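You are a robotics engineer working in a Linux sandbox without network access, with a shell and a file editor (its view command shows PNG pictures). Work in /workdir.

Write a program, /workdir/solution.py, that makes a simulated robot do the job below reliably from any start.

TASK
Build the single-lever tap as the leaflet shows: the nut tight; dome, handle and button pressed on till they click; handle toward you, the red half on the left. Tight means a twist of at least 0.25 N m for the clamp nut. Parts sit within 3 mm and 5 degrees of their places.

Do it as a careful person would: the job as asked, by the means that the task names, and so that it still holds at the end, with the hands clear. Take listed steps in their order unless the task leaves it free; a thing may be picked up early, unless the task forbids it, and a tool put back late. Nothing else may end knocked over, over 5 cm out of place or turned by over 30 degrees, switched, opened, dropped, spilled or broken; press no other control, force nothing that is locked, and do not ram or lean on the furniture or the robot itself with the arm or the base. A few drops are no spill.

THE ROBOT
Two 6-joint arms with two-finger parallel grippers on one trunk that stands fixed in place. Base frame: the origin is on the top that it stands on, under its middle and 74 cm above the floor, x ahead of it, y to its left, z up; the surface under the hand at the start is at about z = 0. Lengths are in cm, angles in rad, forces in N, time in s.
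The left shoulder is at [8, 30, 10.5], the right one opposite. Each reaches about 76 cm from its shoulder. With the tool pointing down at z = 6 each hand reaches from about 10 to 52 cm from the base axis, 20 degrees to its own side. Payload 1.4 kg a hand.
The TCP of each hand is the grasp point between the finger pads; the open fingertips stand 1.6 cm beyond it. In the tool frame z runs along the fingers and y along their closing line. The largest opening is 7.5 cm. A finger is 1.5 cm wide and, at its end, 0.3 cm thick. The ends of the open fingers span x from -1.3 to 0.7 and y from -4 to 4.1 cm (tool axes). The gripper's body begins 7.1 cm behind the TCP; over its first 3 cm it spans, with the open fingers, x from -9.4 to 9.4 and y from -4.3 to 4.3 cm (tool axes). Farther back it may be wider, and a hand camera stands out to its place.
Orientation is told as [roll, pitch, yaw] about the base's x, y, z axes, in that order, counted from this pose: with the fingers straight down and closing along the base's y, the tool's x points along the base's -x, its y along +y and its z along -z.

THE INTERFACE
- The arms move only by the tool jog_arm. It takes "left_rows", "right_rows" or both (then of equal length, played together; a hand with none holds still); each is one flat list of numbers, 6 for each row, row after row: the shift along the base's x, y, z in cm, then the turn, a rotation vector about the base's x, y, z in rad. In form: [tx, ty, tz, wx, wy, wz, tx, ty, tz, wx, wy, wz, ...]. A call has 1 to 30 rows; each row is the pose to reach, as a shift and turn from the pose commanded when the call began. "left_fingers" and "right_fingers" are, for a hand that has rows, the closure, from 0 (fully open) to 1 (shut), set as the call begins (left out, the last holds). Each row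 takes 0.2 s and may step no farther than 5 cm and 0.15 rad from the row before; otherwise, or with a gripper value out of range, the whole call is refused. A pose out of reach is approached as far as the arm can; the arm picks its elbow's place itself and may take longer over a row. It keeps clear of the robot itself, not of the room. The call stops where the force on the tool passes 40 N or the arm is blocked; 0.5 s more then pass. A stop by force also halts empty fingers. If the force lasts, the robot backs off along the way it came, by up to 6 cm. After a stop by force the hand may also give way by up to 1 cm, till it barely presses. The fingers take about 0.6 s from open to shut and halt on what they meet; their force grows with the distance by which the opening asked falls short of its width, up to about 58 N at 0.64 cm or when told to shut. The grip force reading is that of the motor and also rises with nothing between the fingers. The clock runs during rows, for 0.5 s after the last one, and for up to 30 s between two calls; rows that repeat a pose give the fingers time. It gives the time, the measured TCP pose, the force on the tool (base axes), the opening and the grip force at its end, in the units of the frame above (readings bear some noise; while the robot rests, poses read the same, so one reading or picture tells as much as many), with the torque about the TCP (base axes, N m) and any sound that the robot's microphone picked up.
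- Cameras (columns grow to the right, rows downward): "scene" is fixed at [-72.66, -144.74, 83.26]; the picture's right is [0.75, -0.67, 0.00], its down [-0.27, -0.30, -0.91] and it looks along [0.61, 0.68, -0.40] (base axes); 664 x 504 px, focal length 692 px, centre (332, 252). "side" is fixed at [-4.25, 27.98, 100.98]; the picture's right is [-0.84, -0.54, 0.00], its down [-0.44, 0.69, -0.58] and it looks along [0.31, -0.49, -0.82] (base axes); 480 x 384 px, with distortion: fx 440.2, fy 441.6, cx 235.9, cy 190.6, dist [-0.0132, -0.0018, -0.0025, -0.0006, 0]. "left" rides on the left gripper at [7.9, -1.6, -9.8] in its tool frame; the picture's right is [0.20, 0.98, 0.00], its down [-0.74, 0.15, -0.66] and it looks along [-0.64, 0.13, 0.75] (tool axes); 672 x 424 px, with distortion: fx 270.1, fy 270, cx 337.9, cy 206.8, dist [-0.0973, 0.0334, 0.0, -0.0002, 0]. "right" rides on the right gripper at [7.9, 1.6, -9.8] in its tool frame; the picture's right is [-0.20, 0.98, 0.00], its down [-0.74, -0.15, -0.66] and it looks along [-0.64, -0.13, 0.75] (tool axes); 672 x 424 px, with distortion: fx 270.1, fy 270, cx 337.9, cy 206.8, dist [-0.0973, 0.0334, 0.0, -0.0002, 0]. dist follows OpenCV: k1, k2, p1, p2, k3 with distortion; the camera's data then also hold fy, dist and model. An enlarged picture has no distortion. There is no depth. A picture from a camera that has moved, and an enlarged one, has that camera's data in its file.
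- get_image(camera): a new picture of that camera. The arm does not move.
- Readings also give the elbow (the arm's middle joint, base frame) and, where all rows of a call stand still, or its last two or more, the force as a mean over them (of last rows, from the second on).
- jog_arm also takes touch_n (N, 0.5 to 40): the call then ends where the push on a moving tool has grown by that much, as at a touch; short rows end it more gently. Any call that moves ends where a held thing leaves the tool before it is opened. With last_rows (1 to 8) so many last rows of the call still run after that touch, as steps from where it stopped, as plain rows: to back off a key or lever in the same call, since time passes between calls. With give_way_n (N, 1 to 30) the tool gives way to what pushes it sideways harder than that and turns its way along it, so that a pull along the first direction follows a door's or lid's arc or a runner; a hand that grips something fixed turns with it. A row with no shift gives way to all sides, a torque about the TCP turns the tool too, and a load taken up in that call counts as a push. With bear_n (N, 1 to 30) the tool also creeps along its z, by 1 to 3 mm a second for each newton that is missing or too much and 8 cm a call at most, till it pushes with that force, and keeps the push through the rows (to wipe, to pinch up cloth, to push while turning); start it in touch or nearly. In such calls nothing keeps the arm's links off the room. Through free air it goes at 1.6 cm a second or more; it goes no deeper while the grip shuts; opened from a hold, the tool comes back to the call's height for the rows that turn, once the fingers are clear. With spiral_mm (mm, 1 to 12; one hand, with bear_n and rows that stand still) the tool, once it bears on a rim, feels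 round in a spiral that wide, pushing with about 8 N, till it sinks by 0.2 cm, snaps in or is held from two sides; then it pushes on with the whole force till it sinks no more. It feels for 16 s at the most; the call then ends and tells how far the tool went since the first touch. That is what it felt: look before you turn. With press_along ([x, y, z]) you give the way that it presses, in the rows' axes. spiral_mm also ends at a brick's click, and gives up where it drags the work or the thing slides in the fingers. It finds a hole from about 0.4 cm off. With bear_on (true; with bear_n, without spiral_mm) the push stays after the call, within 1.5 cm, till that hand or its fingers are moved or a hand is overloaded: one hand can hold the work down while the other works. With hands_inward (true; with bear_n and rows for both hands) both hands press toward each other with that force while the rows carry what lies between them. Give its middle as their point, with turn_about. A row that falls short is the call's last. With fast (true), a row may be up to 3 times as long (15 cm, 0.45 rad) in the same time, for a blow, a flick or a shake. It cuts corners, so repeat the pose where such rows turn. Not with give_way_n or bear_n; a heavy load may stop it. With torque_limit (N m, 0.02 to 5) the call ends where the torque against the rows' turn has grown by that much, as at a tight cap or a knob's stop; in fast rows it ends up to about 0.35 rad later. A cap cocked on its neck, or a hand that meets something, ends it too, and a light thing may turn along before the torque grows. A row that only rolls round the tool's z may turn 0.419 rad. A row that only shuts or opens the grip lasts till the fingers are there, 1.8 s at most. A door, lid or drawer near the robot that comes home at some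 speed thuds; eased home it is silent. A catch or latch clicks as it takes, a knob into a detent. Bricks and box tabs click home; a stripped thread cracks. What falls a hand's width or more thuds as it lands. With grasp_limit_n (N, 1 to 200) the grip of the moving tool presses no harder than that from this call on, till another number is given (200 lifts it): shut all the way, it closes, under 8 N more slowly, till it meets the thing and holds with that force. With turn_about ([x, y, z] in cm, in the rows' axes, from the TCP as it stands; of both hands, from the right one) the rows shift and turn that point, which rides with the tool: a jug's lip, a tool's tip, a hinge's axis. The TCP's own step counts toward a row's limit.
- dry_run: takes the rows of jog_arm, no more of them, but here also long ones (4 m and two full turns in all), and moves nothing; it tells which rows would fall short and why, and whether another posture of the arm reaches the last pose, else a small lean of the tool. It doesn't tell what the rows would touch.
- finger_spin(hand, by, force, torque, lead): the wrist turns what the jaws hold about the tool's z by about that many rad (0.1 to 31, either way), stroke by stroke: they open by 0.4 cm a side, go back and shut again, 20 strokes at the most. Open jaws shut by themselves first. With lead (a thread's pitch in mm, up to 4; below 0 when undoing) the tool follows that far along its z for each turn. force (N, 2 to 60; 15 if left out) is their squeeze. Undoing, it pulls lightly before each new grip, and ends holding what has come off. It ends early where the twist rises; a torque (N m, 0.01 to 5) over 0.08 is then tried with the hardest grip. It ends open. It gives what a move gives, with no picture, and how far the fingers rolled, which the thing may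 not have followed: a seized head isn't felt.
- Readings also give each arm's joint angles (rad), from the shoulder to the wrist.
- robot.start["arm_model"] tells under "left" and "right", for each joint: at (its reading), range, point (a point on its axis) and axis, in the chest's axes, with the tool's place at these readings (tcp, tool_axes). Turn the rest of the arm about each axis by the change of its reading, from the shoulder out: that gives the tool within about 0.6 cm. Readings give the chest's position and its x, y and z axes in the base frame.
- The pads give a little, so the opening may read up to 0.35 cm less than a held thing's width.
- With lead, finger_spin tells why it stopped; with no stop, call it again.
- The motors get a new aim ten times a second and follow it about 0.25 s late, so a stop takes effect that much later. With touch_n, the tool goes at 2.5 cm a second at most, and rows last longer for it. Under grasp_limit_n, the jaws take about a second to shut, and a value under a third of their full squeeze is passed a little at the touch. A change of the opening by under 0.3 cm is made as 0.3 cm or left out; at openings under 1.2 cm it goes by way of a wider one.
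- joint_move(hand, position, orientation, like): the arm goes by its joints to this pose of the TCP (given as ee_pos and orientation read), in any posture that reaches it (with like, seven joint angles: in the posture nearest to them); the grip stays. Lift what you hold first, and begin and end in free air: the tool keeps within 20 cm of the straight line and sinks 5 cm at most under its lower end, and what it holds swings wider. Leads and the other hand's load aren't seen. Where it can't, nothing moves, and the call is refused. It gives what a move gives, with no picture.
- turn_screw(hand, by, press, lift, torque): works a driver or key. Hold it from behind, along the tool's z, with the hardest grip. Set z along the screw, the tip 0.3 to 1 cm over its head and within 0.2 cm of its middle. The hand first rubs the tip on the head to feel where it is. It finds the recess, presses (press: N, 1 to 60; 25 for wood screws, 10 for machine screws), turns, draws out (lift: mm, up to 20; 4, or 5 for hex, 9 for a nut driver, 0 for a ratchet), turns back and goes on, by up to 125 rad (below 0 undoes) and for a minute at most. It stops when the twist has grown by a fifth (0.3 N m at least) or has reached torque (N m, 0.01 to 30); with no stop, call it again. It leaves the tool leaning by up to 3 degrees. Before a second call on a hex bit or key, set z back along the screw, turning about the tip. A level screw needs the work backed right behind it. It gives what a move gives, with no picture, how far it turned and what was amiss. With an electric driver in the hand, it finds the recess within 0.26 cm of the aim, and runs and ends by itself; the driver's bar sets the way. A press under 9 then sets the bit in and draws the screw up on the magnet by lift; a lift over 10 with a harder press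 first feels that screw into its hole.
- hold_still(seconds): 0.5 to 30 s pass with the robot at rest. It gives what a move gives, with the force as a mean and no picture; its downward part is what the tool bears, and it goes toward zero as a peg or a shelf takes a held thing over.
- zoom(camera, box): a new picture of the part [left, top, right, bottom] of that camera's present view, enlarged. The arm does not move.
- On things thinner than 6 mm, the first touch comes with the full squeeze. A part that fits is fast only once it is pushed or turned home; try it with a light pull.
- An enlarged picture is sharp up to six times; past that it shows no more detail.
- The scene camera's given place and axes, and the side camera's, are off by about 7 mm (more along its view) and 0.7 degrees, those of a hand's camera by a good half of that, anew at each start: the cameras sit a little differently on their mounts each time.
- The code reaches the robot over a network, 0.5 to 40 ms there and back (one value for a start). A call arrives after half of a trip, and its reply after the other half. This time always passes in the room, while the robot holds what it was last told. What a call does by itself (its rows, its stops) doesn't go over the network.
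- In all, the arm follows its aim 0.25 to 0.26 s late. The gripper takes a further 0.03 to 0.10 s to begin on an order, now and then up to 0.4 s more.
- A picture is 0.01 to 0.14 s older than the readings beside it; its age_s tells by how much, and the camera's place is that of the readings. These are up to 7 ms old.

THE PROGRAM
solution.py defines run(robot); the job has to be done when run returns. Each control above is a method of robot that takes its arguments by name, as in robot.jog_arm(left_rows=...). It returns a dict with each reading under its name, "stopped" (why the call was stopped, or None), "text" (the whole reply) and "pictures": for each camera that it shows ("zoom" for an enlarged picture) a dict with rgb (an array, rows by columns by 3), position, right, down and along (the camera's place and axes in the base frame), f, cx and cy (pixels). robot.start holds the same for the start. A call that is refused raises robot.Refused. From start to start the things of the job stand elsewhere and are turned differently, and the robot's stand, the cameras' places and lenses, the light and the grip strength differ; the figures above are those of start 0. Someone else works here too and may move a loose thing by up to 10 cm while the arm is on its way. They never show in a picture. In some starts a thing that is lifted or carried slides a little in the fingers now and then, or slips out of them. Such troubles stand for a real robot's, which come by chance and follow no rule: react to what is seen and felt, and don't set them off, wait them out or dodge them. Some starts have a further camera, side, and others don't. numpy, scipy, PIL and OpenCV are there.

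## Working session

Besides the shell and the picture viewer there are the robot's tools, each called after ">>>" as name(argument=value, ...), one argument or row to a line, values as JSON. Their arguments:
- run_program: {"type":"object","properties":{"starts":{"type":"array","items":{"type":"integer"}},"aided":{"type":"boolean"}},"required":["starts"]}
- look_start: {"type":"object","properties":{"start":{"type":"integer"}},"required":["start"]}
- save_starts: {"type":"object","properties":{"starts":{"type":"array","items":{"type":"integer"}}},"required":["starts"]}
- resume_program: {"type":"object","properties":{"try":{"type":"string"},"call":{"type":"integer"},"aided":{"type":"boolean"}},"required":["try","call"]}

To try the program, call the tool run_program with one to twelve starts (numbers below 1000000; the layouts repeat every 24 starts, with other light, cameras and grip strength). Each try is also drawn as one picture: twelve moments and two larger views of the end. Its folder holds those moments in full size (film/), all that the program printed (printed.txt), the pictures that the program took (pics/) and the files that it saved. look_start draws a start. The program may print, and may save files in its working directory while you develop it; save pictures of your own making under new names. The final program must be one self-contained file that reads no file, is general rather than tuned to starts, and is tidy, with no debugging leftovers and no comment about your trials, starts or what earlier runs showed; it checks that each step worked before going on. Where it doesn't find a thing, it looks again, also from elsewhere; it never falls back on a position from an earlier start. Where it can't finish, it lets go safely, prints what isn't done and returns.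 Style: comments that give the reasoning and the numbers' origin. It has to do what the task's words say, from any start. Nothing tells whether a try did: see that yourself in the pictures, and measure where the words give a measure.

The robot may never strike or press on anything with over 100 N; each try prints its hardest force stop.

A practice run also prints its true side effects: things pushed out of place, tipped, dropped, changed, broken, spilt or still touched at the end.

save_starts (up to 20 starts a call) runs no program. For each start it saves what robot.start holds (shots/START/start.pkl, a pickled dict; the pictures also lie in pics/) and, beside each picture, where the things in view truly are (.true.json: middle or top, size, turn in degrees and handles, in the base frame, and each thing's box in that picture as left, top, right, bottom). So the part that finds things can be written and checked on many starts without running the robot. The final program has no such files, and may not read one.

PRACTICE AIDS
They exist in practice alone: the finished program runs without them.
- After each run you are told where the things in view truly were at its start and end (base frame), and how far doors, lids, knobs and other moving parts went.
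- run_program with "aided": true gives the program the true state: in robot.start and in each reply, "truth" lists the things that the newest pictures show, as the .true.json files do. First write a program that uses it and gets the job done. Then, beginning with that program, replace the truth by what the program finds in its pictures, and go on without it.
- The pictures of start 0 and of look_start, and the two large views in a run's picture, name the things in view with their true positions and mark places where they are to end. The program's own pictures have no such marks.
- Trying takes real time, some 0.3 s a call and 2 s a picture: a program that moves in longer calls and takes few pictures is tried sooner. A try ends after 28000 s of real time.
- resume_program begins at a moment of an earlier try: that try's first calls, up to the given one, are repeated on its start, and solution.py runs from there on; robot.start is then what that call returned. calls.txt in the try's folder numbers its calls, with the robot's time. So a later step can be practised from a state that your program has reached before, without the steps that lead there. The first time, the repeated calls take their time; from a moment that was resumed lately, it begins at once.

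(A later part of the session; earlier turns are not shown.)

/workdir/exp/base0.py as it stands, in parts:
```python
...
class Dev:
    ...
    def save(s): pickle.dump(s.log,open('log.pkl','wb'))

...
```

View /tmp/m.png

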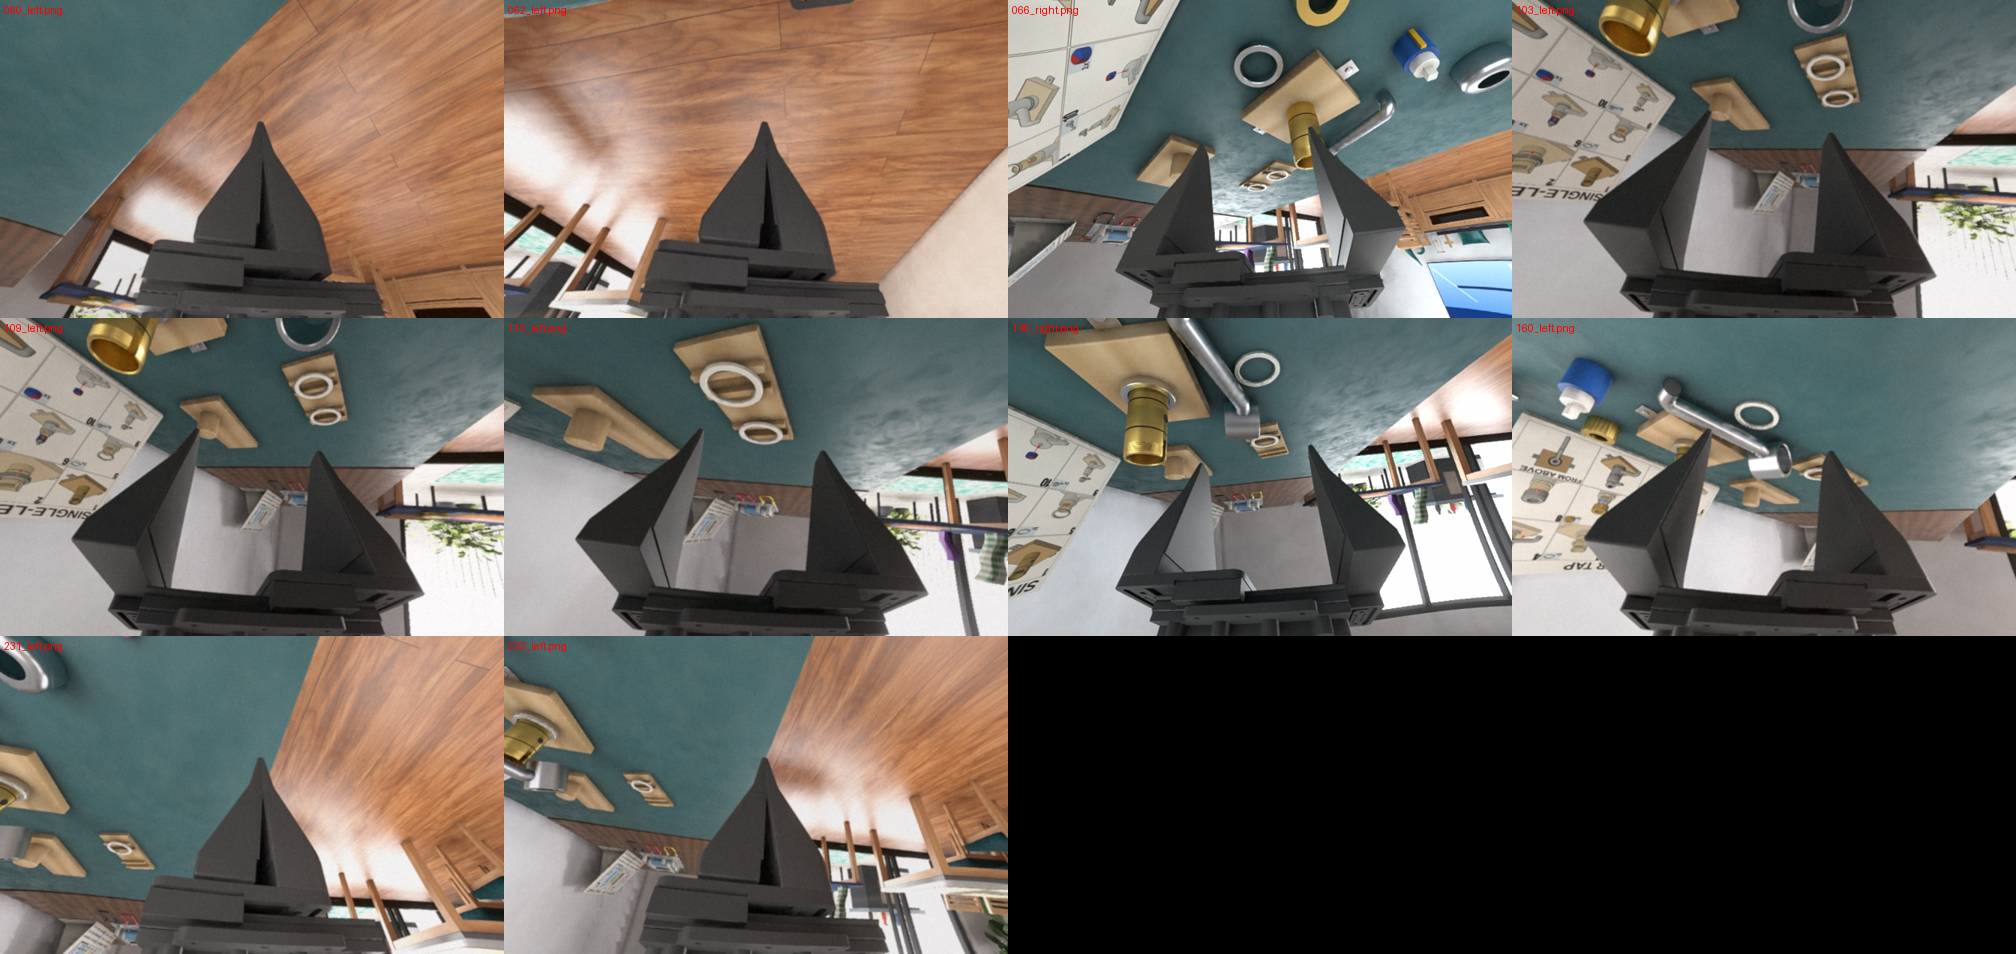

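```bash
cd /workdir; python - <<'E'
from PIL import Image, ImageDraw
import glob,os
d='runs/053_start7026/film/'
fs=sorted(os.listdir(d))
ims=[]
for f in [fs[i] for i in (0,3,4,5,6,7)]:
    im=Image.open(d+f).convert('RGB'); print(im.size); ImageDraw.Draw(im).text((4,4),f,fill=(255,0,0)); ims.append(im)
w,h=ims[0].size
m=Image.new('RGB',(w*3,h*2))
for i,im in enumerate(ims): m.paste(im,((i%3)*w,(i//3)*h))
m.save('/tmp/m.png'); print(m.size)
d='runs/053_start7026/pics/'
fs=['000_side.png','145_right.png','146_zoom.png','147_zoom.png','151_zoom.png','160_left.png','161_zoom.png','165_zoom.png','175_zoom.png','177_zoom.png','178_zoom.png','181_zoom.png']
ims=[]
for f in fs:
    im=Image.open(d+f).convert('RGB'); im.thumbnail((500,400)); ImageDraw.Draw(im).text((4,4),f,fill=(255,0,0)); ims.append(im)
m=Image.new('RGB',(2000,1200))
for i,im in enumerate(ims): m.paste(im,((i%4)*500,(i//4)*400))
m.save('/tmp/m2.png')
E
sed -n 96,236p runs/053_start7026/calls.txt | cut -c1-110
```

```text
(640, 400)
(640, 400)
(640, 400)
(640, 400)
(640, 400)
(640, 400)
(1920, 800)
96 147.0 s get_image
97 148.5 s zoom
98 148.9 s zoom
99 162.5 s jog_arm
100 165.0 s jog_arm
101 165.0 s zoom
102 168.2 s jog_arm
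103 170.7 s jog_arm
104 173.2 s jog_arm
105 176.6 s jog_arm
106 178.1 s jog_arm
107 179.6 s jog_arm
108 183.4 s jog_arm
109 183.4 s zoom
110 192.5 s jog_arm
111 192.6 s zoom
112 195.8 s jog_arm
113 198.6 s jog_arm
114 201.3 s jog_arm
115 204.4 s jog_arm
116 206.0 s jog_arm
117 208.1 s jog_arm
118 219.8 s jog_arm
119 223.4 s jog_arm
120 223.4 s get_image
121 224.8 s zoom
122 224.9 s zoom
123 232.5 s jog_arm
124 235.0 s jog_arm
125 235.1 s zoom
126 238.4 s jog_arm
127 240.9 s jog_arm
128 244.3 s jog_arm
129 246.0 s jog_arm
130 260.8 s jog_arm
131 265.5 s jog_arm
132 265.5 s get_image
133 267.1 s zoom
134 280.9 s jog_arm
135 283.5 s jog_arm
136 283.5 s zoom
137 286.6 s jog_arm
138 289.1 s jog_arm
139 292.5 s jog_arm
140 295.2 s jog_arm
141 297.8 s jog_arm
142 299.3 s jog_arm
143 300.8 s jog_arm
144 304.6 s jog_arm
145 304.6 s zoom
146 309.8 s jog_arm
147 309.8 s zoom
148 310.2 s zoom
149 313.5 s jog_arm
150 313.5 s zoom
151 316.9 s jog_arm
152 316.9 s zoom
153 320.4 s jog_arm
154 320.4 s zoom
155 323.8 s jog_arm
156 323.9 s zoom
157 327.4 s jog_arm
158 327.4 s zoom
159 330.9 s jog_arm
160 330.9 s zoom
161 334.5 s jog_arm
162 336.4 s jog_arm
163 336.4 s zoom
164 339.7 s jog_arm
165 339.7 s zoom
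166 342.5 s jog_arm
167 342.6 s zoom
168 345.4 s jog_arm
169 345.4 s zoom
170 348.6 s jog_arm
171 348.6 s zoom
172 351.6 s jog_arm
173 351.7 s zoom
174 355.1 s jog_arm
175 357.0 s jog_arm
176 359.0 s jog_arm
177 360.9 s jog_arm
178 362.8 s jog_arm
179 362.9 s zoom
180 366.2 s jog_arm
181 366.2 s zoom
182 369.6 s jog_arm
183 369.6 s zoom
184 376.9 s jog_arm
185 376.9 s zoom
186 382.0 s jog_arm
187 382.0 s zoom
188 383.4 s jog_arm
189 384.7 s jog_arm
190 385.6 s jog_arm
191 388.1 s jog_arm
192 390.1 s jog_arm
193 393.0 s jog_arm
194 393.0 s zoom
195 397.5 s jog_arm
196 397.6 s get_image
197 400.6 s jog_arm
198 400.6 s get_image
199 401.8 s zoom
200 402.1 s zoom
201 404.3 s jog_arm
202 404.4 s get_image
203 405.9 s zoom
204 406.1 s zoom
205 408.3 s jog_arm
206 408.3 s get_image
207 409.8 s zoom
208 410.0 s zoom
209 412.2 s jog_arm
210 412.2 s get_image
211 413.9 s zoom
212 414.3 s zoom
213 421.5 s jog_arm
214 425.2 s jog_arm
215 425.2 s get_image
216 426.5 s zoom
217 426.8 s zoom
218 427.1 s zoom
219 427.4 s get_image
220 428.7 s zoom
221 428.9 s zoom
222 433.2 s jog_arm
223 433.2 s get_image
224 436.2 s jog_arm
225 436.2 s get_image
226 437.5 s zoom
227 437.8 s zoom
228 440.1 s jog_arm
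229 440.1 s get_image
230 441.7 s zoom
231 441.9 s zoom
232 444.1 s jog_arm
233 444.1 s get_image
234 445.6 s zoom
235 445.8 s zoom
236 448.0 s jog_arm
```

View /tmp/m.png

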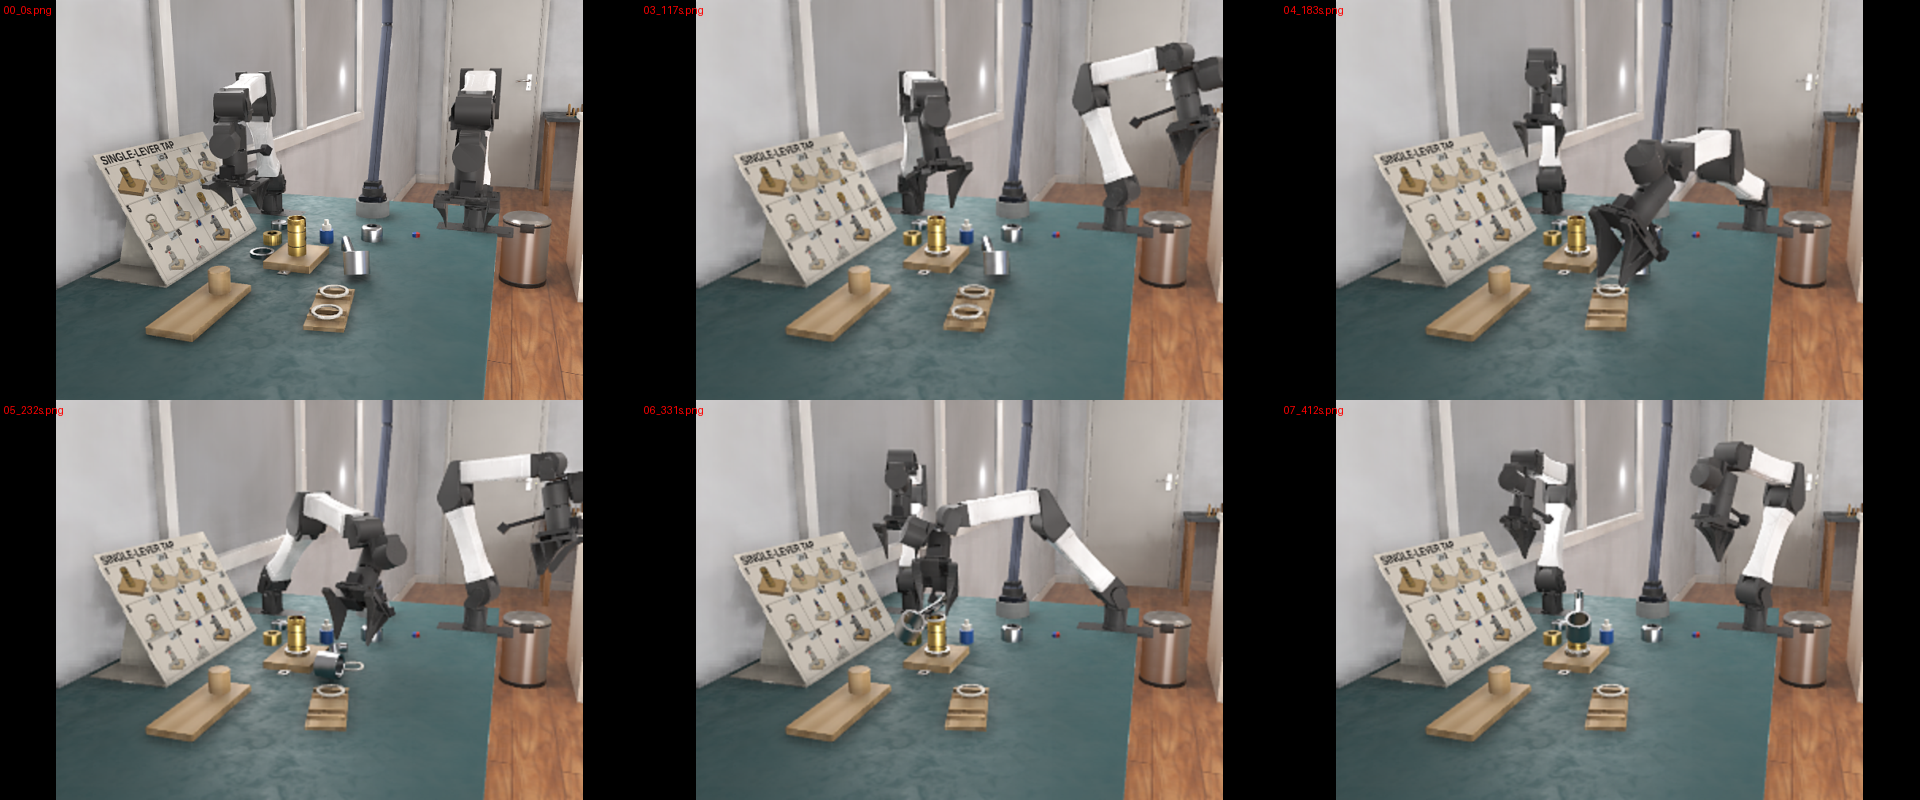

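View /tmp/m2.png

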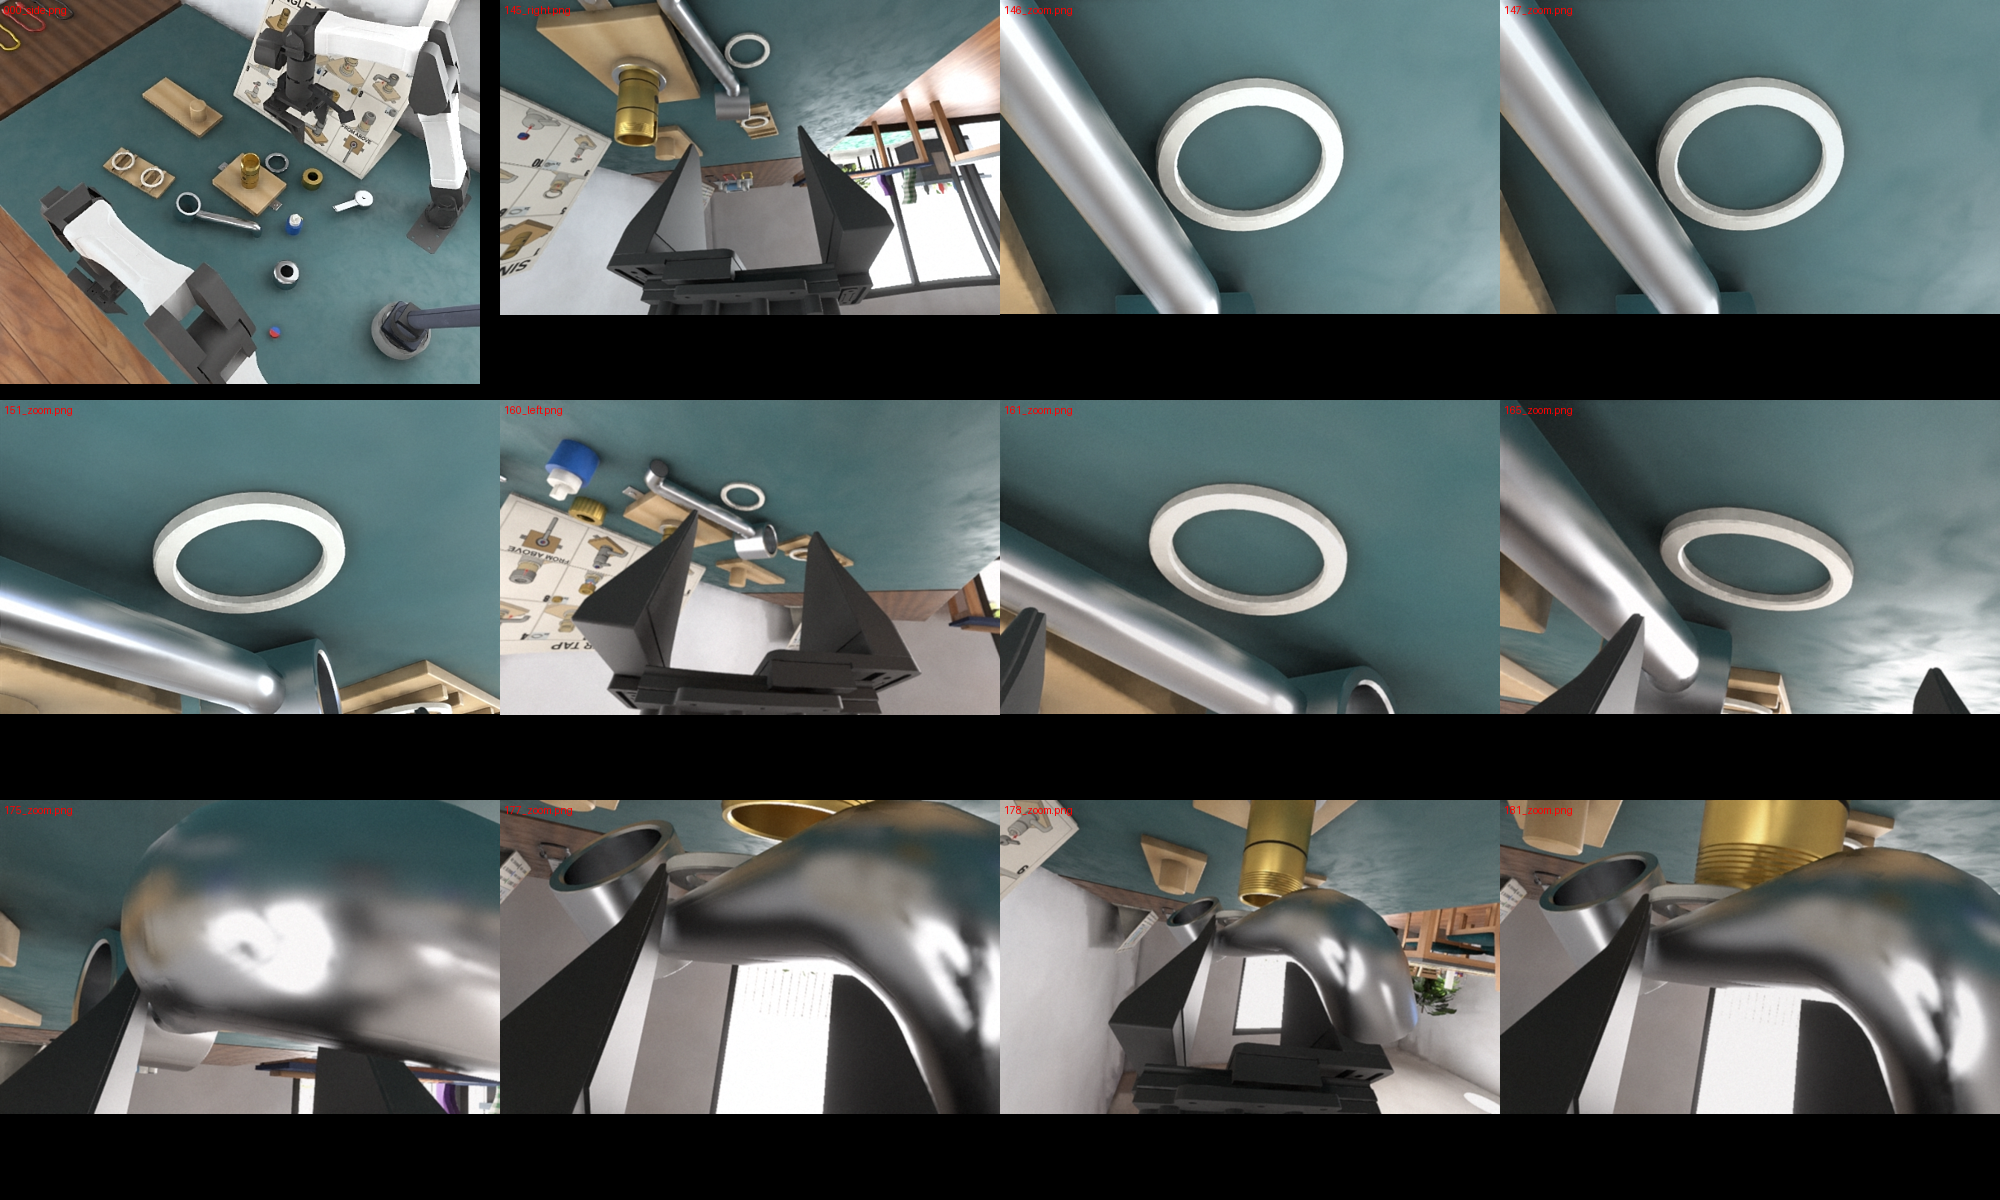

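```bash
cd /workdir; python - <<'E'
from PIL import Image, ImageDraw
import glob,os
d='runs/053_start7026/pics/'
fs=['099_zoom.png','103_left.png','104_zoom.png','105_zoom.png','107_zoom.png','108_zoom.png','109_left.png','110_zoom.png','111_zoom.png','112_zoom.png','115_left.png','116_zoom.png','117_zoom.png','121_zoom.png','131_zoom.png','133_zoom.png']
ims=[]
for f in fs:
    im=Image.open(d+f).convert('RGB'); im.thumbnail((500,320)); ImageDraw.Draw(im).text((4,4),f,fill=(255,0,0)); ims.append(im)
m=Image.new('RGB',(2000,1280))
for i,im in enumerate(ims): m.paste(im,((i%4)*500,(i//4)*320))
m.save('/tmp/m2.png')
E
cat src/m_steps.py
```

```text
# ------------------------------------------------------------------ the steps
def lose(thing, T):
    """Notes that a part has fallen from the pose T, and has to be searched for."""
    thing.T = flat_pose(T[0, 3], T[1, 3], 0, yaw_of(T)) @ SET_DOWN[thing.kind][0]
    thing.quality, thing.blur, thing.tumbled = 0.0, 5.0, True


def recover(cell):
    """Empties the hands after a setback, and notes where the part has got to."""
    for arm in cell.arms:
        if arm.held is None:
            continue
        thing, T = arm.held, arm.held_pose
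        on_tap, lost = inv(cell.tap) @ T, arm.opening < max(arm.held_width - 0.8, 0.25)
        # No loose part lies within the tap's board.
        over_tap = norm(on_tap[:2, 3]) < 5
        if lost:
            arm.load = 0.0
            arm.take_up_load()
        if over_tap and on_tap[2, 3] < PARTS[thing.kind].entry - 0.3:
            arm.line(arm.true_pose())
            let_go(cell, arm, flat_pose(0, 0, on_tap[2, 3], yaw_of(on_tap)))
        elif lost:
            arm.held = None
            lose(thing, T)
            if over_tap:
                cell.stack[thing] = flat_pose(0, 0, PARTS[thing.kind].entry, yaw_of(on_tap))
            arm.line(shifted(arm.true_pose(), 2 * UP))
            # Should it still hang by an edge, it comes down here, where it will be looked for.
            arm.set_opening(arm.held_width)
        else:
            if over_tap:
                arm.line(shifted(arm.true_pose(), max(stack_top(cell) + 1.5 - T[2, 3], 0) * UP))
            look_in_hand(cell, arm)
            put_down(cell, arm)


def look_at_tap(cell, step, guesses=()):
    """Measures a part on the tap with the hand that is nearer, from up to three places."""
    place = cell.tap[:2, 3]
    arm = min(cell.arms, key=lambda a: norm(a.true_pose()[:2, 3] - place) + norm(a.kin.base - place))
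    for attempt in range(3):
        if (go_to_view(cell, arm, step.thing, arm.read_angles(), 2.0 * attempt + step.whim)
                and inspect(cell, arm, step.thing, guesses)):
            return True
    return False


def sits_home(cell, step):
    """Looks whether a part is down and level. The task allows 3 mm and 5 degrees."""
    thing = step.thing
    yaw = yaw_of(cell.stack[thing])
    guesses = [shifted(step.home(yaw), rise * UP) for rise in np.arange(0, step.part.entry - step.seat + 0.5, 0.7)]
    if not look_at_tap(cell, step, guesses):
        lose(thing, cell.tap @ cell.stack.pop(thing))
        raise Setback(f"the {step.kind} didn't get onto the tap")
    T = cell.stack[thing]
    if T[2, 3] > step.seat + 0.27 or tilt_of(inv(step.home(yaw_of(T))) @ T) > 0.08:
        return False
    cell.stack[thing], thing.quality = step.home(yaw_of(T)), 1.0
    return True


def swivel(cell, step, yaw):
    plan = take(cell, lambda: plan_on_tap(cell, step, step.home(yaw), swivel=True), step.whim)
    Fitting(cell, step, plan).swivel()


def straighten(cell, spout):
    """Looks whether the spout points to the front, and swivels it there if not.

    The task allows 5 degrees. The aim is 2, which leaves room for the picture's errors, or 4 after many tries.
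    """
    if not look_at_tap(cell, spout):
        raise Setback("the spout doesn't show on the tap")
    yaw = yaw_of(cell.stack[spout.thing])
    cell.stack[spout.thing] = spout.home(yaw)
    straight = abs(yaw) < math.radians(min(2 + spout.whim, 4))
    if not straight:
        swivel(cell, spout, 0.0)
        spout.whim += 0.25
    return straight


def loose_parts(cell, step):
    return [thing for thing in cell.things if thing.kind == step.kind and thing not in cell.stack]


def best_plan(cell, step):
    """The cheapest way onto the tap for any part of the step's kind; looks for one if none is known."""
    things = loose_parts(cell, step)
    if not any(thing.found for thing in things):
        survey(cell, [min(things, key=lambda thing: thing.T is None)], 24)
    plans = [plan_fitting(cell, thing, step) for thing in things if thing.found]
    if not plans:
        # A close look may have been wrong as well, so the next search is free to come back to its place.
        for thing in things:
            thing.refuted.clear()
        raise Setback(f"the {step.kind} isn't to be found")
    return min(plans, key=lambda plan: plan.cost)


def uncover(cell, step, spout):
    """Lays the loose spout elsewhere if it lies over a part, or may hide one that two searches haven't found."""
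    covered = [under_spout(cell, thing) for thing in loose_parts(cell, step) if thing.found]
    if all(covered) and (covered or step.whim >= 1):
        arm = take(cell, lambda: best_plan(cell, spout), step.whim).arm
        lift(cell, arm)
        put_down(cell, arm)


def make_room(cell, step, spout):
    """Swivels the fitted spout aside where it makes a part hard to get at."""
    plan, now, gains = best_plan(cell, step), cell.stack[spout.thing], {}
    for yaw in (0.0, -0.45, 0.45, -0.9, 0.9):
        if plan.cost > 4.5 and plan_on_tap(cell, spout, spout.home(yaw), swivel=True).cost < math.inf:
            cell.stack[spout.thing] = spout.home(yaw)
            gains[yaw] = min(plan.cost, 50) - plan_fitting(cell, plan.thing, step).cost - abs(yaw)
            cell.stack[spout.thing] = now
    if max(gains.values(), default=0) > 1.5:
        swivel(cell, spout, max(gains, key=gains.get))


def advance(cell, step):
    """Brings a step one move nearer to its end; tells whether it is done."""
    # The button should be in line with both the tap and the handle, so it takes half of the handle's error.
    yaw = yaw_of(cell.stack[cell.step_for("handle").thing]) / 2 if step.kind == "button" else 0.0
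    if step.thing in cell.stack:
        if sits_home(cell, step) and step.secured:
            return True
        if step.thing in cell.stack:
            target = step.home(yaw if step.part.keyed else yaw_of(cell.stack[step.thing]))
            plan = take(cell, lambda: plan_on_tap(cell, step, target, swivel=False), step.whim)
            fitting = Fitting(cell, step, plan)
            if fitting.height > step.halt + 0.25:
                fitting.slide_on(fitting.height)
            fitting.finish()
        return False
    spout = cell.step_for("spout")
    if spout.thing in cell.stack:
        make_room(cell, step, spout)
    elif step is not spout:
        uncover(cell, step, spout)
    plan = take(cell, lambda: best_plan(cell, step), step.whim)
    step.thing = plan.thing
    lift(cell, plan.arm)
    if plan.target is None:
        put_down(cell, plan.arm)
        step.whim += 0.2
    else:
        plan.target = flat_pose(0, 0, 0, yaw) @ plan.target
        fitting = Fitting(cell, step, plan)
        fitting.approach()
        fitting.slide_on(step.part.entry)
        fitting.finish()
    return False


def persist(cell, step, action):
    """Repeats an action till it reports success, and mends what goes wrong on the way."""
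    step.whim = 0.0
    for _ in range(16):
        try:
            recover(cell)
            if action(cell, step):
                return True
        except Setback as setback:
            print(f"{step.kind}: {setback}")
            step.whim += 0.5
            if step.whim > 4:
                break
    return False
```

View /tmp/m2.png

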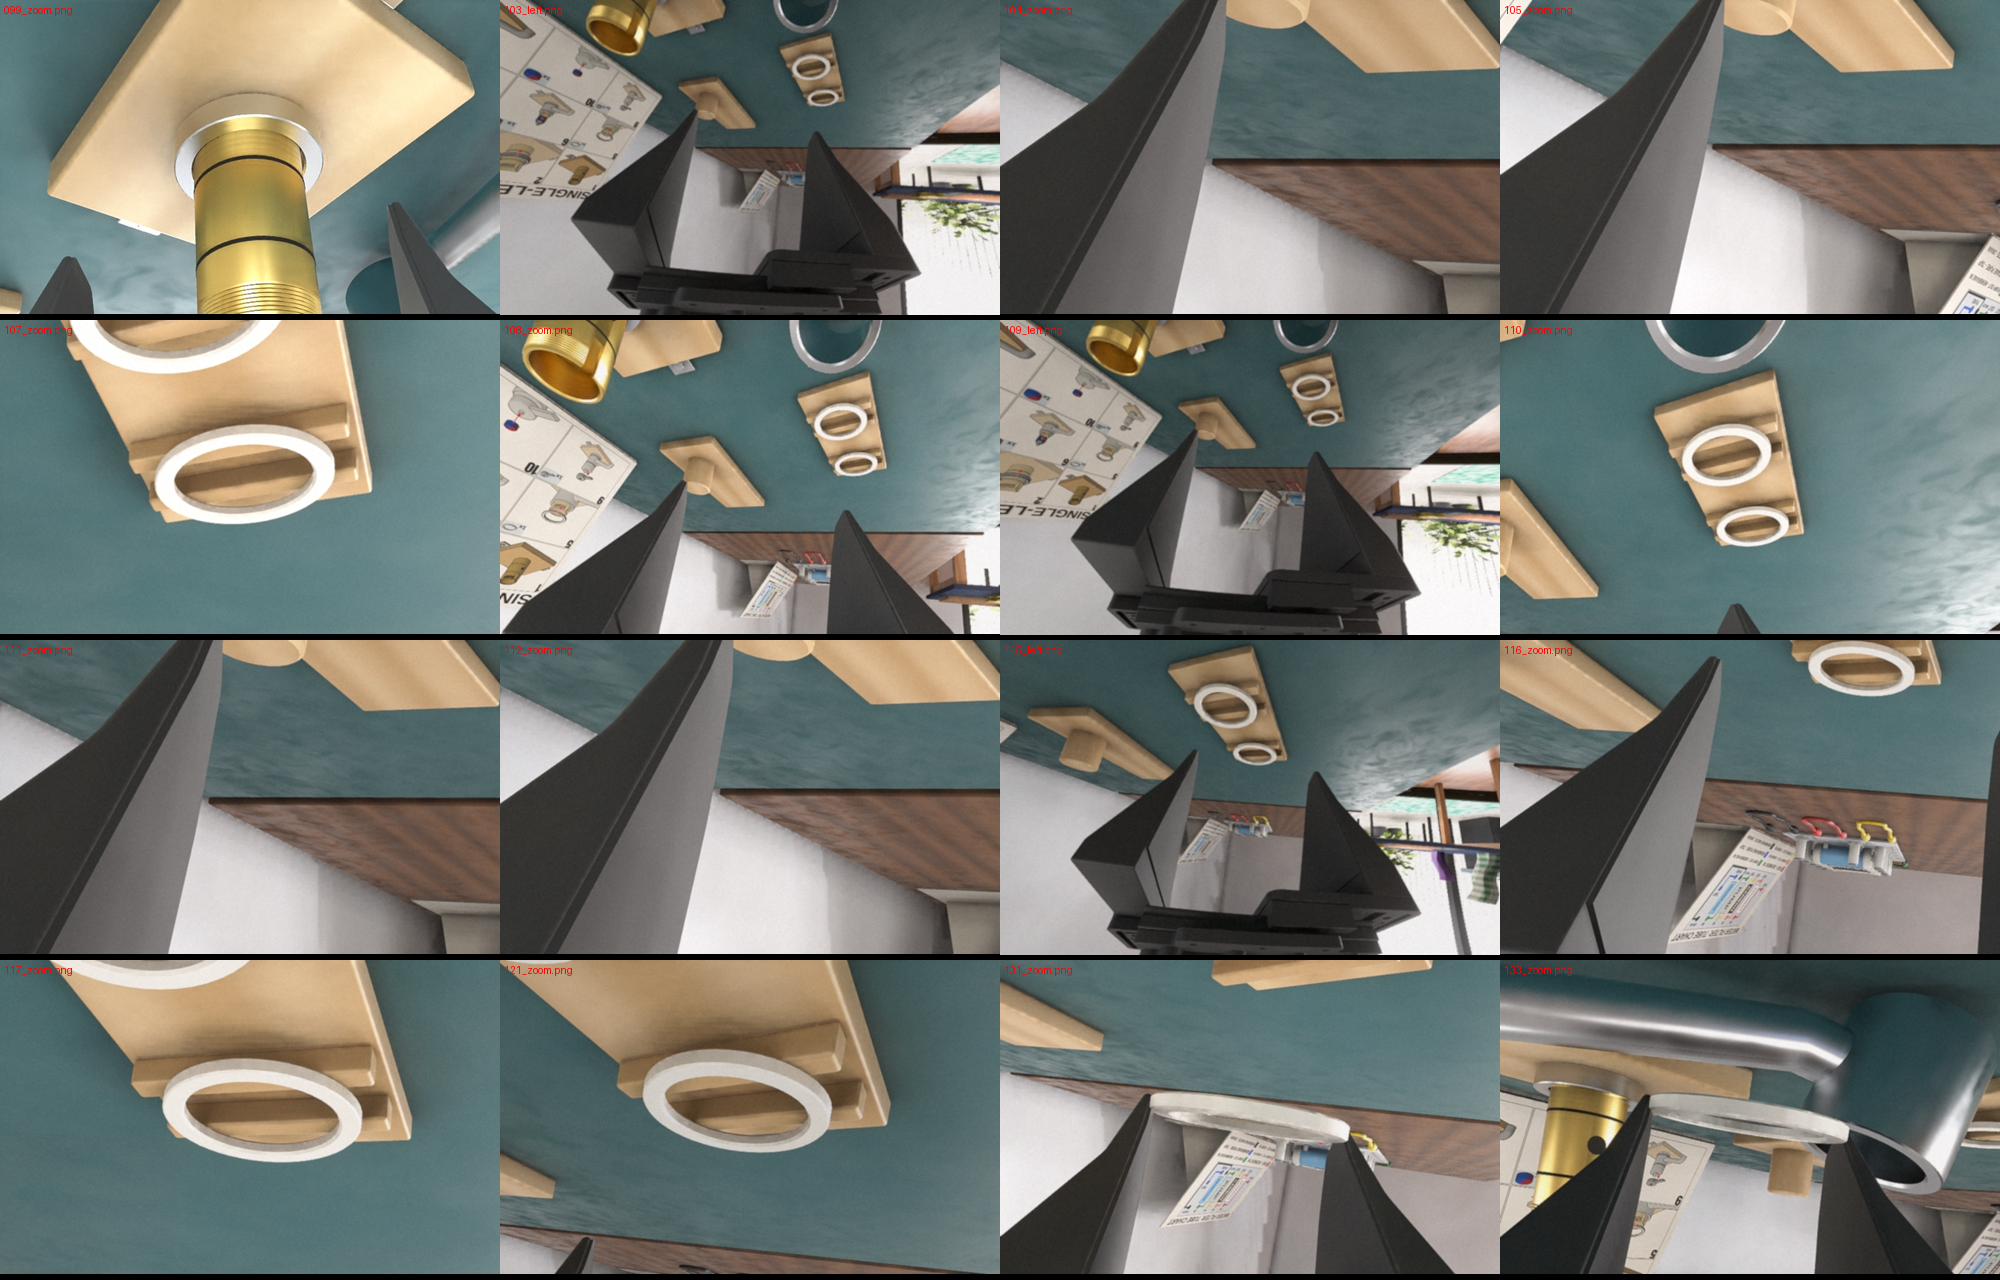

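```bash
cd /workdir; cat src/k_handle.py
```

```text
# ---------------------------------------------------------- taking and leaving
# A part on the tap has about 1 mm of play round the axis; its height and its turn are in question.
ON_TAP = spread((0.06, 0.06, 0.4), 0.025, 0.15)
# The fingers let go this much wider than the part.
LETTING_GO = 1.4


def middle_of(cell, thing):
    return apply(cell.pose_of(thing), shape_of(thing.kind).middle)


def go_to_view(cell, arm, thing, near, whim, used=()):
    """Moves to a posture close to the angles `near` from which the camera sees a thing well, if there is one,
    and from another side than from the places `used`.

    A loose thing is seen steeply and with all that lies round it, with the fingers 10 cm over the
    table. A part on the tap is seen closer and more from the side, which shows its height.
    """
    closest, slant = (20, 0.9) if thing in cell.stack else (26, 0.55)
    point = middle_of(cell, thing)
    bearing = math.atan2(*(point[:2] - arm.kin.base)[::-1])
    poses = []
    for turn, lean in itertools.product(np.arange(-6, 7) * 0.3, (-0.15, 0.1, 0.35, 0.6)):
        T = tool_pose(point, bearing + turn, lean)
        poses += [shifted(T, point - apply(T @ arm.mount, (closest + farther) * unit((0, row, 1))))
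                  for row in (-0.45, -0.2) for farther in (0, 4, 9, 15)]
    q, margin = arm.reach(np.array(poses))
    cameras = np.array(poses) @ arm.mount
    rays = cameras[:, :3, 3] - point
    sight_lines = point + unit(rays)[:, None] * np.array([4, 6, 8, 11, 14, 18])[:, None]
    # All of the thing should be in the picture's upper half, which is free of the fingers.
    C = carried(np.linalg.inv(cameras), part_balls(thing.kind, cell.pose_of(thing)))
    cut_off = ((np.abs(C[..., 1] / C[..., 2] + 0.3) > 0.38) | (np.abs(C[..., 0] / C[..., 2]) > 1.1)).mean(1)
    cost = (0.6 * np.linalg.norm(q - near, axis=1) + 0.1 * np.linalg.norm(rays, axis=1) + 6 * cut_off
            + 1.5 * np.abs(np.arccos(unit(rays)[:, 2]) - slant) + whim * cell.chance.random(len(q))
            + 2 * ramp(cell.space(but=thing).distance(sight_lines).min(1), 1.5, -0.5))
    if thing in cell.stack and thing.kind in LEVERED:
        # From a side, a turn would look like a droop.
        cost += 2.5 * np.abs(unit(rays) @ cell.pose_of(thing)[:3, 1])
    elif thing.kind == "handle" and not thing.sure:
        # Only from a side does the lever's slope tell which way up it lies.
        cost += 4 * np.abs(unit(rays) @ thing.T[:3, 0])
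    for eye in used:
        cost += 6 * ramp(unit(rays[:, :2]) @ unit((eye - point)[:2]), math.cos(0.9), 1)
    gaps = room(arm, q, hand_balls(FULL_OPENING), cell.space(arm))
    cost = np.where((margin > 0.05) & (gaps > 2), cost + 0.5 * np.maximum(4 - gaps, 0), np.inf)
    if cost.min() < np.inf:
        travel(arm, q[cost.argmin()], FULL_OPENING)
    return cost.min() < np.inf


def looks_brassy(view, T):
    """Whether the near side of a glide ring at T has the colour of the tap's body.

    The chrome under its seat has the same outline, but mirrors the brass. In enlarged pictures
    that has 0.5 to 0.8 times as much blue as green, and the white ring 0.9 to 1.
    """
    toward = unit(apply(inv(T), view.eye) * (1, 1, 0))
    points = [rot(a * UP) @ toward * r + 0.41 * UP for a in np.linspace(-0.5, 0.5, 11) for r in (2.35, 2.5)]
    _, green, blue = (view.sample(view.project(apply(T, points))) * view.gains).T
    return np.median(blue / (green + 1)) < 0.82


def inspect(cell, arm, thing, guesses=()):
    """Measures how a part sits on the tap, also trying `guesses` in the tap's axes; tells whether it shows."""
    shape = shape_of(thing.kind)
    view = arm.look(middle_of(cell, thing), max(shape.radius + 1.5, 6 if guesses else 4.5))
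    cell.measure_tap(arm, view, but=thing)
    tap, others = cell.tap_shapes(but=thing)
    poses = [cell.tap @ T for T in (cell.stack[thing], *guesses)]
    doubt, others = cell.doubt(arm, poses[0], ON_TAP, True), [(tap, cell.tap), *others]

    def turned(steps):
        return [cell.tap @ flat_pose(0, 0, 0, 0.03 * k) @ cell.stack[thing] for k in steps]
    fit = search(view, shape, poses + turned(range(-20, 21)) * (thing.kind in LEVERED), doubt, others, keep=4)
    if fit.score < 0.5 and thing.kind in LEVERED:
        # It may have been knocked round.
        fit = fit.or_better(search(view, shape, turned(range(21, 190)), doubt, others, keep=4))
    if fit.score < 0.5 or fit.count < 40 or thing.kind == "glide ring" and looks_brassy(view, fit.T):
        return False
    T = cell.learn(arm, view, fit, ON_TAP, True)
    cell.stack[thing] = inv(cell.tap) @ T
    return True


def grounded(cell, spout):
    """The spout's pose with its hub on what lies under it: the peg's board or the table.

    Off the peg it rests on its tube as well. A picture hardly tells how high that is, so it gets the
    slope at which it just touches; a gap of 0.3 cm weighs as much as a change by 0.2 rad.
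    """
    space, centre, pieces = cell.space(but=spout), apply(spout.T, (0, 0, 2.4)), pieces_of("spout", 24)
    hub, tube = Shape(pieces[0]).vertices, Shape(*pieces[1:]).surface_points(0.5)[0]
    ground = 1.2 * (space.distance(centre * (1, 1, 0) + 0.6 * UP) < 0)
    slopes = np.arange(-20, 21) * 0.02 if space.distance(centre) > 0 else np.zeros(1)
    poses = [nudged(spout.T, np.r_[0, 0, 0, slope * unit(np.cross(UP, spout.T[:3, 0]))]) for slope in slopes]
    poses = [shifted(T, (ground - apply(T, hub)[:, 2].min()) * UP) for T in poses]
    points = np.array([apply(T, tube) for T in poses])
    gaps = np.minimum(space.distance(points), points[..., 2]).min(1)
    return poses[np.argmin((gaps / 0.3) ** 2 + (slopes / 0.2) ** 2)]


def locate(cell, arm, thing, whole):
    """Finds a part's exact pose from where the hand is; gives by how many cm it was off, a turn
    counted as the way of a fingertip 4 cm out.

    Only a picture that holds the `whole` spout tells how it leans on its peg. From right over it
    a part may be hidden; the look from the side has to do then.
    """
    kind, middle = thing.kind, pose(p=shape_of(thing.kind).middle)
    before = cell.pose_of(thing) @ middle
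    if thing in cell.stack and not whole:
        # A tube or a lever is now too near the lens to be measured, and the part has just been.
        cell.measure_tap(arm, arm.look(before[:3, 3], shape_of(kind).radius + 3), but=thing)
    elif thing in cell.stack:
        if not inspect(cell, arm, thing):
            raise Setback(f"the {kind} doesn't show on the tap")
    else:
        T, shift = levelled(kind, thing.T), max(thing.blur / 2, 0.8)
        freedom = spread((shift, shift, 0.03), 0.004, 0.15)
        if kind == "spout" and cell.space(but=thing).clearance(part_balls(kind, T)) < 0.5:
            T = grounded(cell, thing)
            freedom = spread((shift, shift, 0.15), 0.08 if whole and rest_of(kind, T) == 0 else 0.02, 0.1)
        others, rest = [(shape_of(k, 24), A) for k, A in cell.standing(thing)], rest_of(kind, T)
        guesses = [T]
        if whole and thing.tumbled and kind in LIDS and rest < 2:
            guesses.append(T @ inv(RESTS[kind][rest]) @ RESTS[kind][1 - rest])
        fit = max((examine(cell, arm, kind, guess, others, freedom) for guess in guesses), key=lambda f: f.support)
        if fit.count < 60 and not whole:
            return 0.0
        # Chrome that mirrors the table may show only a third of its edges; its colours then have to agree.
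        needed = 0.55 if fit.surprise > 12 else 0.3 if Sight(fit.view).agreement(kind, fit.T) > 0.75 else 0.42
        if fit.score < needed or fit.count < 60:
            thing.quality = 0.0
            thing.refuted.append(thing.T[:3, 3])
            # If it merely lies another way up or a little aside, it shows best from here.
            scan(cell, arm)
            raise Setback(f"the {kind} isn't where it was")
        # A fit that is far from its guess tells of a moved part, not of the arm's errors.
        thing.T = cell.learn(arm, fit.view, fit, freedom) if fit.surprise < 30 else fit.T
        thing.quality, thing.blur, thing.rival = max(thing.quality, fit.score), blur(cell, arm, thing.T), fit.rival
    off = gap(cell.pose_of(thing) @ middle, before)
    return max(norm(off[:3]), 4 * norm(off[3:]))


def look_over(cell, arm, thing, near, whim):
    """Looks at a part and its neighbours from a safe height; tells whether it lay where it was thought to."""
    park(cell.other(arm))
    if thing.kind == "handle" and thing not in cell.stack and (thing.tumbled or rest_of(thing.kind, thing.T) > 0):
        # From afar it looks much the same either way up, so the near look searches for it anew.
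        thing.quality = Thing.FOUND
    used = []
    while len(used) < 3 and go_to_view(cell, arm, thing, near, whim, used):
        before = middle_of(cell, thing)
        used.append(scan(cell, arm).eye)
        if norm(middle_of(cell, thing) - before) > 4:
            return False
        locate(cell, arm, thing, whole=True)
        if not thing.rival:
            break
    return True


def shut_on(arm, kind, width):
    """Shuts the fingers; tells whether they hold something of that width. The pads give by up to 0.35 cm."""
    # A sudden pinch could shoot the light glide ring off; asked for 0.5 cm less, the fingers meet it with some 20 N.
    for opening in (width - 0.5, 0) if kind == "glide ring" else (0,):
        # While a grip settles, the robot may report the part as lost; it is the opening that tells.
        with contextlib.suppress(Setback):
            arm.set_opening(opening)
    return width - 0.5 < arm.opening < width + 0.15


def grip(cell, plan):
    """Takes a last look from over the part and shuts the fingers on it; False if it has moved."""
    arm, thing = plan.arm, plan.thing
    park(cell.other(arm))
    travel(arm, over(arm, cell.pose_of(thing) @ plan.grasp, HOVER), plan.opening)
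    for _ in range(3):
        arm.steady(over(arm, cell.pose_of(thing) @ plan.grasp, HOVER))
        arm.take_up_load()
        off = locate(cell, arm, thing, whole=False)
        if off > 1.5:
            return False
        if off < 0.4:
            break
    T = cell.pose_of(thing) @ plan.grasp
    arm.settle(over(arm, T, 3), 0.15)
    for attempt in range(5):
        off = arm.steady(T)
        # Friction holds a stretched arm up by 0.4 cm at the most, and a fingertip may brush the table.
        if off[2] > (0.5 if attempt else 0.9):
            arm.line(over(arm, T, HOVER))
            raise Setback(f"the fingers met something on their way to the {thing.kind}")
        if norm(off[:3]) < 0.15:
            break
        arm.take_up_load()
        # A little too low does no harm, but from too high the pads would slip off a ring.
        if attempt >= 2 and off[2] < 0.2:
            break
    if not shut_on(arm, thing.kind, plan.width):
        arm.set_opening(plan.opening)
        arm.line(over(arm, T, HOVER))
        raise Setback(f"the fingers didn't shut on the {thing.kind}")
    arm.held, arm.held_width, arm.held_score = thing, arm.opening, 1.0
    thing.quality, thing.rival, thing.tumbled = 1.0, False, False
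    T = inv(arm.true_pose()) @ cell.pose_of(thing)
    # The fingers draw the part to their middle.
    arm.in_hand = arm.as_gripped = shifted(T, (0, -apply(T, plan.grasp[:3, 3])[1], 0))
    cell.stack.pop(thing, None)
    return True


def take(cell, planner, whim):
    """Grips a part as `planner` tells, planning anew after each look; gives the plan that it followed."""
    looked = set()
    for _ in range(9):
        plan = planner()
        arm, thing = plan.arm, plan.thing
        # A plan counts as failed till it has got through.
        thing.failures.append(plan)
        if (arm, thing) not in looked:
            near = arm.angles(cell.pose_of(thing) @ plan.grasp) if plan.cost < math.inf else arm.read_angles()
            if look_over(cell, arm, thing, near, whim):
                looked.add((arm, thing))
        elif plan.cost == math.inf:
            raise Setback(f"no hand can get at the {thing.kind}")
        elif grip(cell, plan):
            thing.failures.clear()
            return plan
        else:
            looked.clear()
        thing.failures.pop()
    raise Setback(f"the {thing.kind} doesn't stay in its place")


def look_in_hand(cell, arm):
    shape = shape_of(arm.held.kind)
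    cell.measure_held(arm, arm.look(apply(arm.held_pose, shape.middle), shape.radius + 1.5))


def lift(cell, arm):
    """Raises the held part. It may slide in the fingers, so it is its own rise that counts."""
    spout = arm.held.kind == "spout"
    arm.set_load(SPOUT_WEIGHT * spout)
    # The spout has to come off its peg.
    goal = arm.held_pose[2, 3] + HOVER + 1.5 * spout
    for _ in range(3):
        if goal - arm.held_pose[2, 3] > 0.8:
            arm.steady(over(arm, arm.true_pose(), goal - arm.held_pose[2, 3]))
            arm.take_up_load()
            look_in_hand(cell, arm)


def let_go(cell, arm, on_tap=None):
    """Opens the hand and draws it up. The part is left on the table, or at the pose `on_tap`."""
    arm.set_load(0.0)
    thing, tool = arm.held, arm.true_pose()
    arm.set_opening(arm.held_width + LETTING_GO + 0.15)
    arm.held, rise = None, HOVER
    if on_tap is None:
        thing.T, thing.blur = levelled(thing.kind, tool @ arm.in_hand), 2.0
        thing.tumbled = tilt_of(tool @ arm.in_hand) > 0.3
    else:
        cell.stack[thing] = on_tap
        if norm(tool[:2, 3] - cell.tap[:2, 3]) < 4:
            rise = max(stack_top(cell) + 1.5 + TIP - tool[2, 3], 3)
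    if abs(tool[2, 1]) > 0.2:
        # One finger is partly under the part, so the hand first draws back along the fingers.
        tool = tool @ pose(p=(0, 0, -2))
        arm.line(tool)
    arm.line(shifted(tool, rise * UP))


def choose_place(cell, arm):
    """The pose in which to let go of the held part: as level as may be, where it has the easiest way on."""
    thing = arm.held
    step = next(step for step in cell.steps if step.kind == thing.kind and step.thing not in cell.stack)
    detour, (poses, tipping) = Detour(cell, thing, step), releases(thing.kind)
    onward = np.where(detour.free, np.minimum(detour.lying, 50), np.inf)
    onward += (0.3 + step.whim) * cell.chance.random(onward.shape)
    balls, space = hand_balls(arm.held_width + 1), planning_space(cell, arm, thing)
    least, best, place = tipping + onward.min(1)[:, None], math.inf, None
    for rest, k in zip(*np.unravel_index(least.argsort(None), least.shape)):
        if least[rest, k] < best - 0.5:
            tools = detour.places @ poses[rest, k] @ inv(arm.in_hand)
            cost = pose_cost(arm, [tools, over(arm, tools, HOVER)], balls, space) + tipping[rest, k] + onward[rest]
            if cost.min() < best:
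                best, place = cost.min(), detour.places[cost.argmin()] @ poses[rest, k]
    if place is None:
        raise Setback(f"no place to put the {thing.kind} down")
    return place


def put_down(cell, arm):
    T = choose_place(cell, arm)
    travel(arm, shifted(T @ inv(arm.in_hand), HOVER * UP))
    look_in_hand(cell, arm)
    arm.settle(shifted(T @ inv(arm.in_hand), 2.5 * UP), 0.2)
    # The table is where the hand stays behind its command.
    for height in np.arange(0.8, -1.8, -0.5):
        if arm.steady(shifted(T @ inv(arm.in_hand), height * UP))[2] > 0.3:
            break
    let_go(cell, arm)
```

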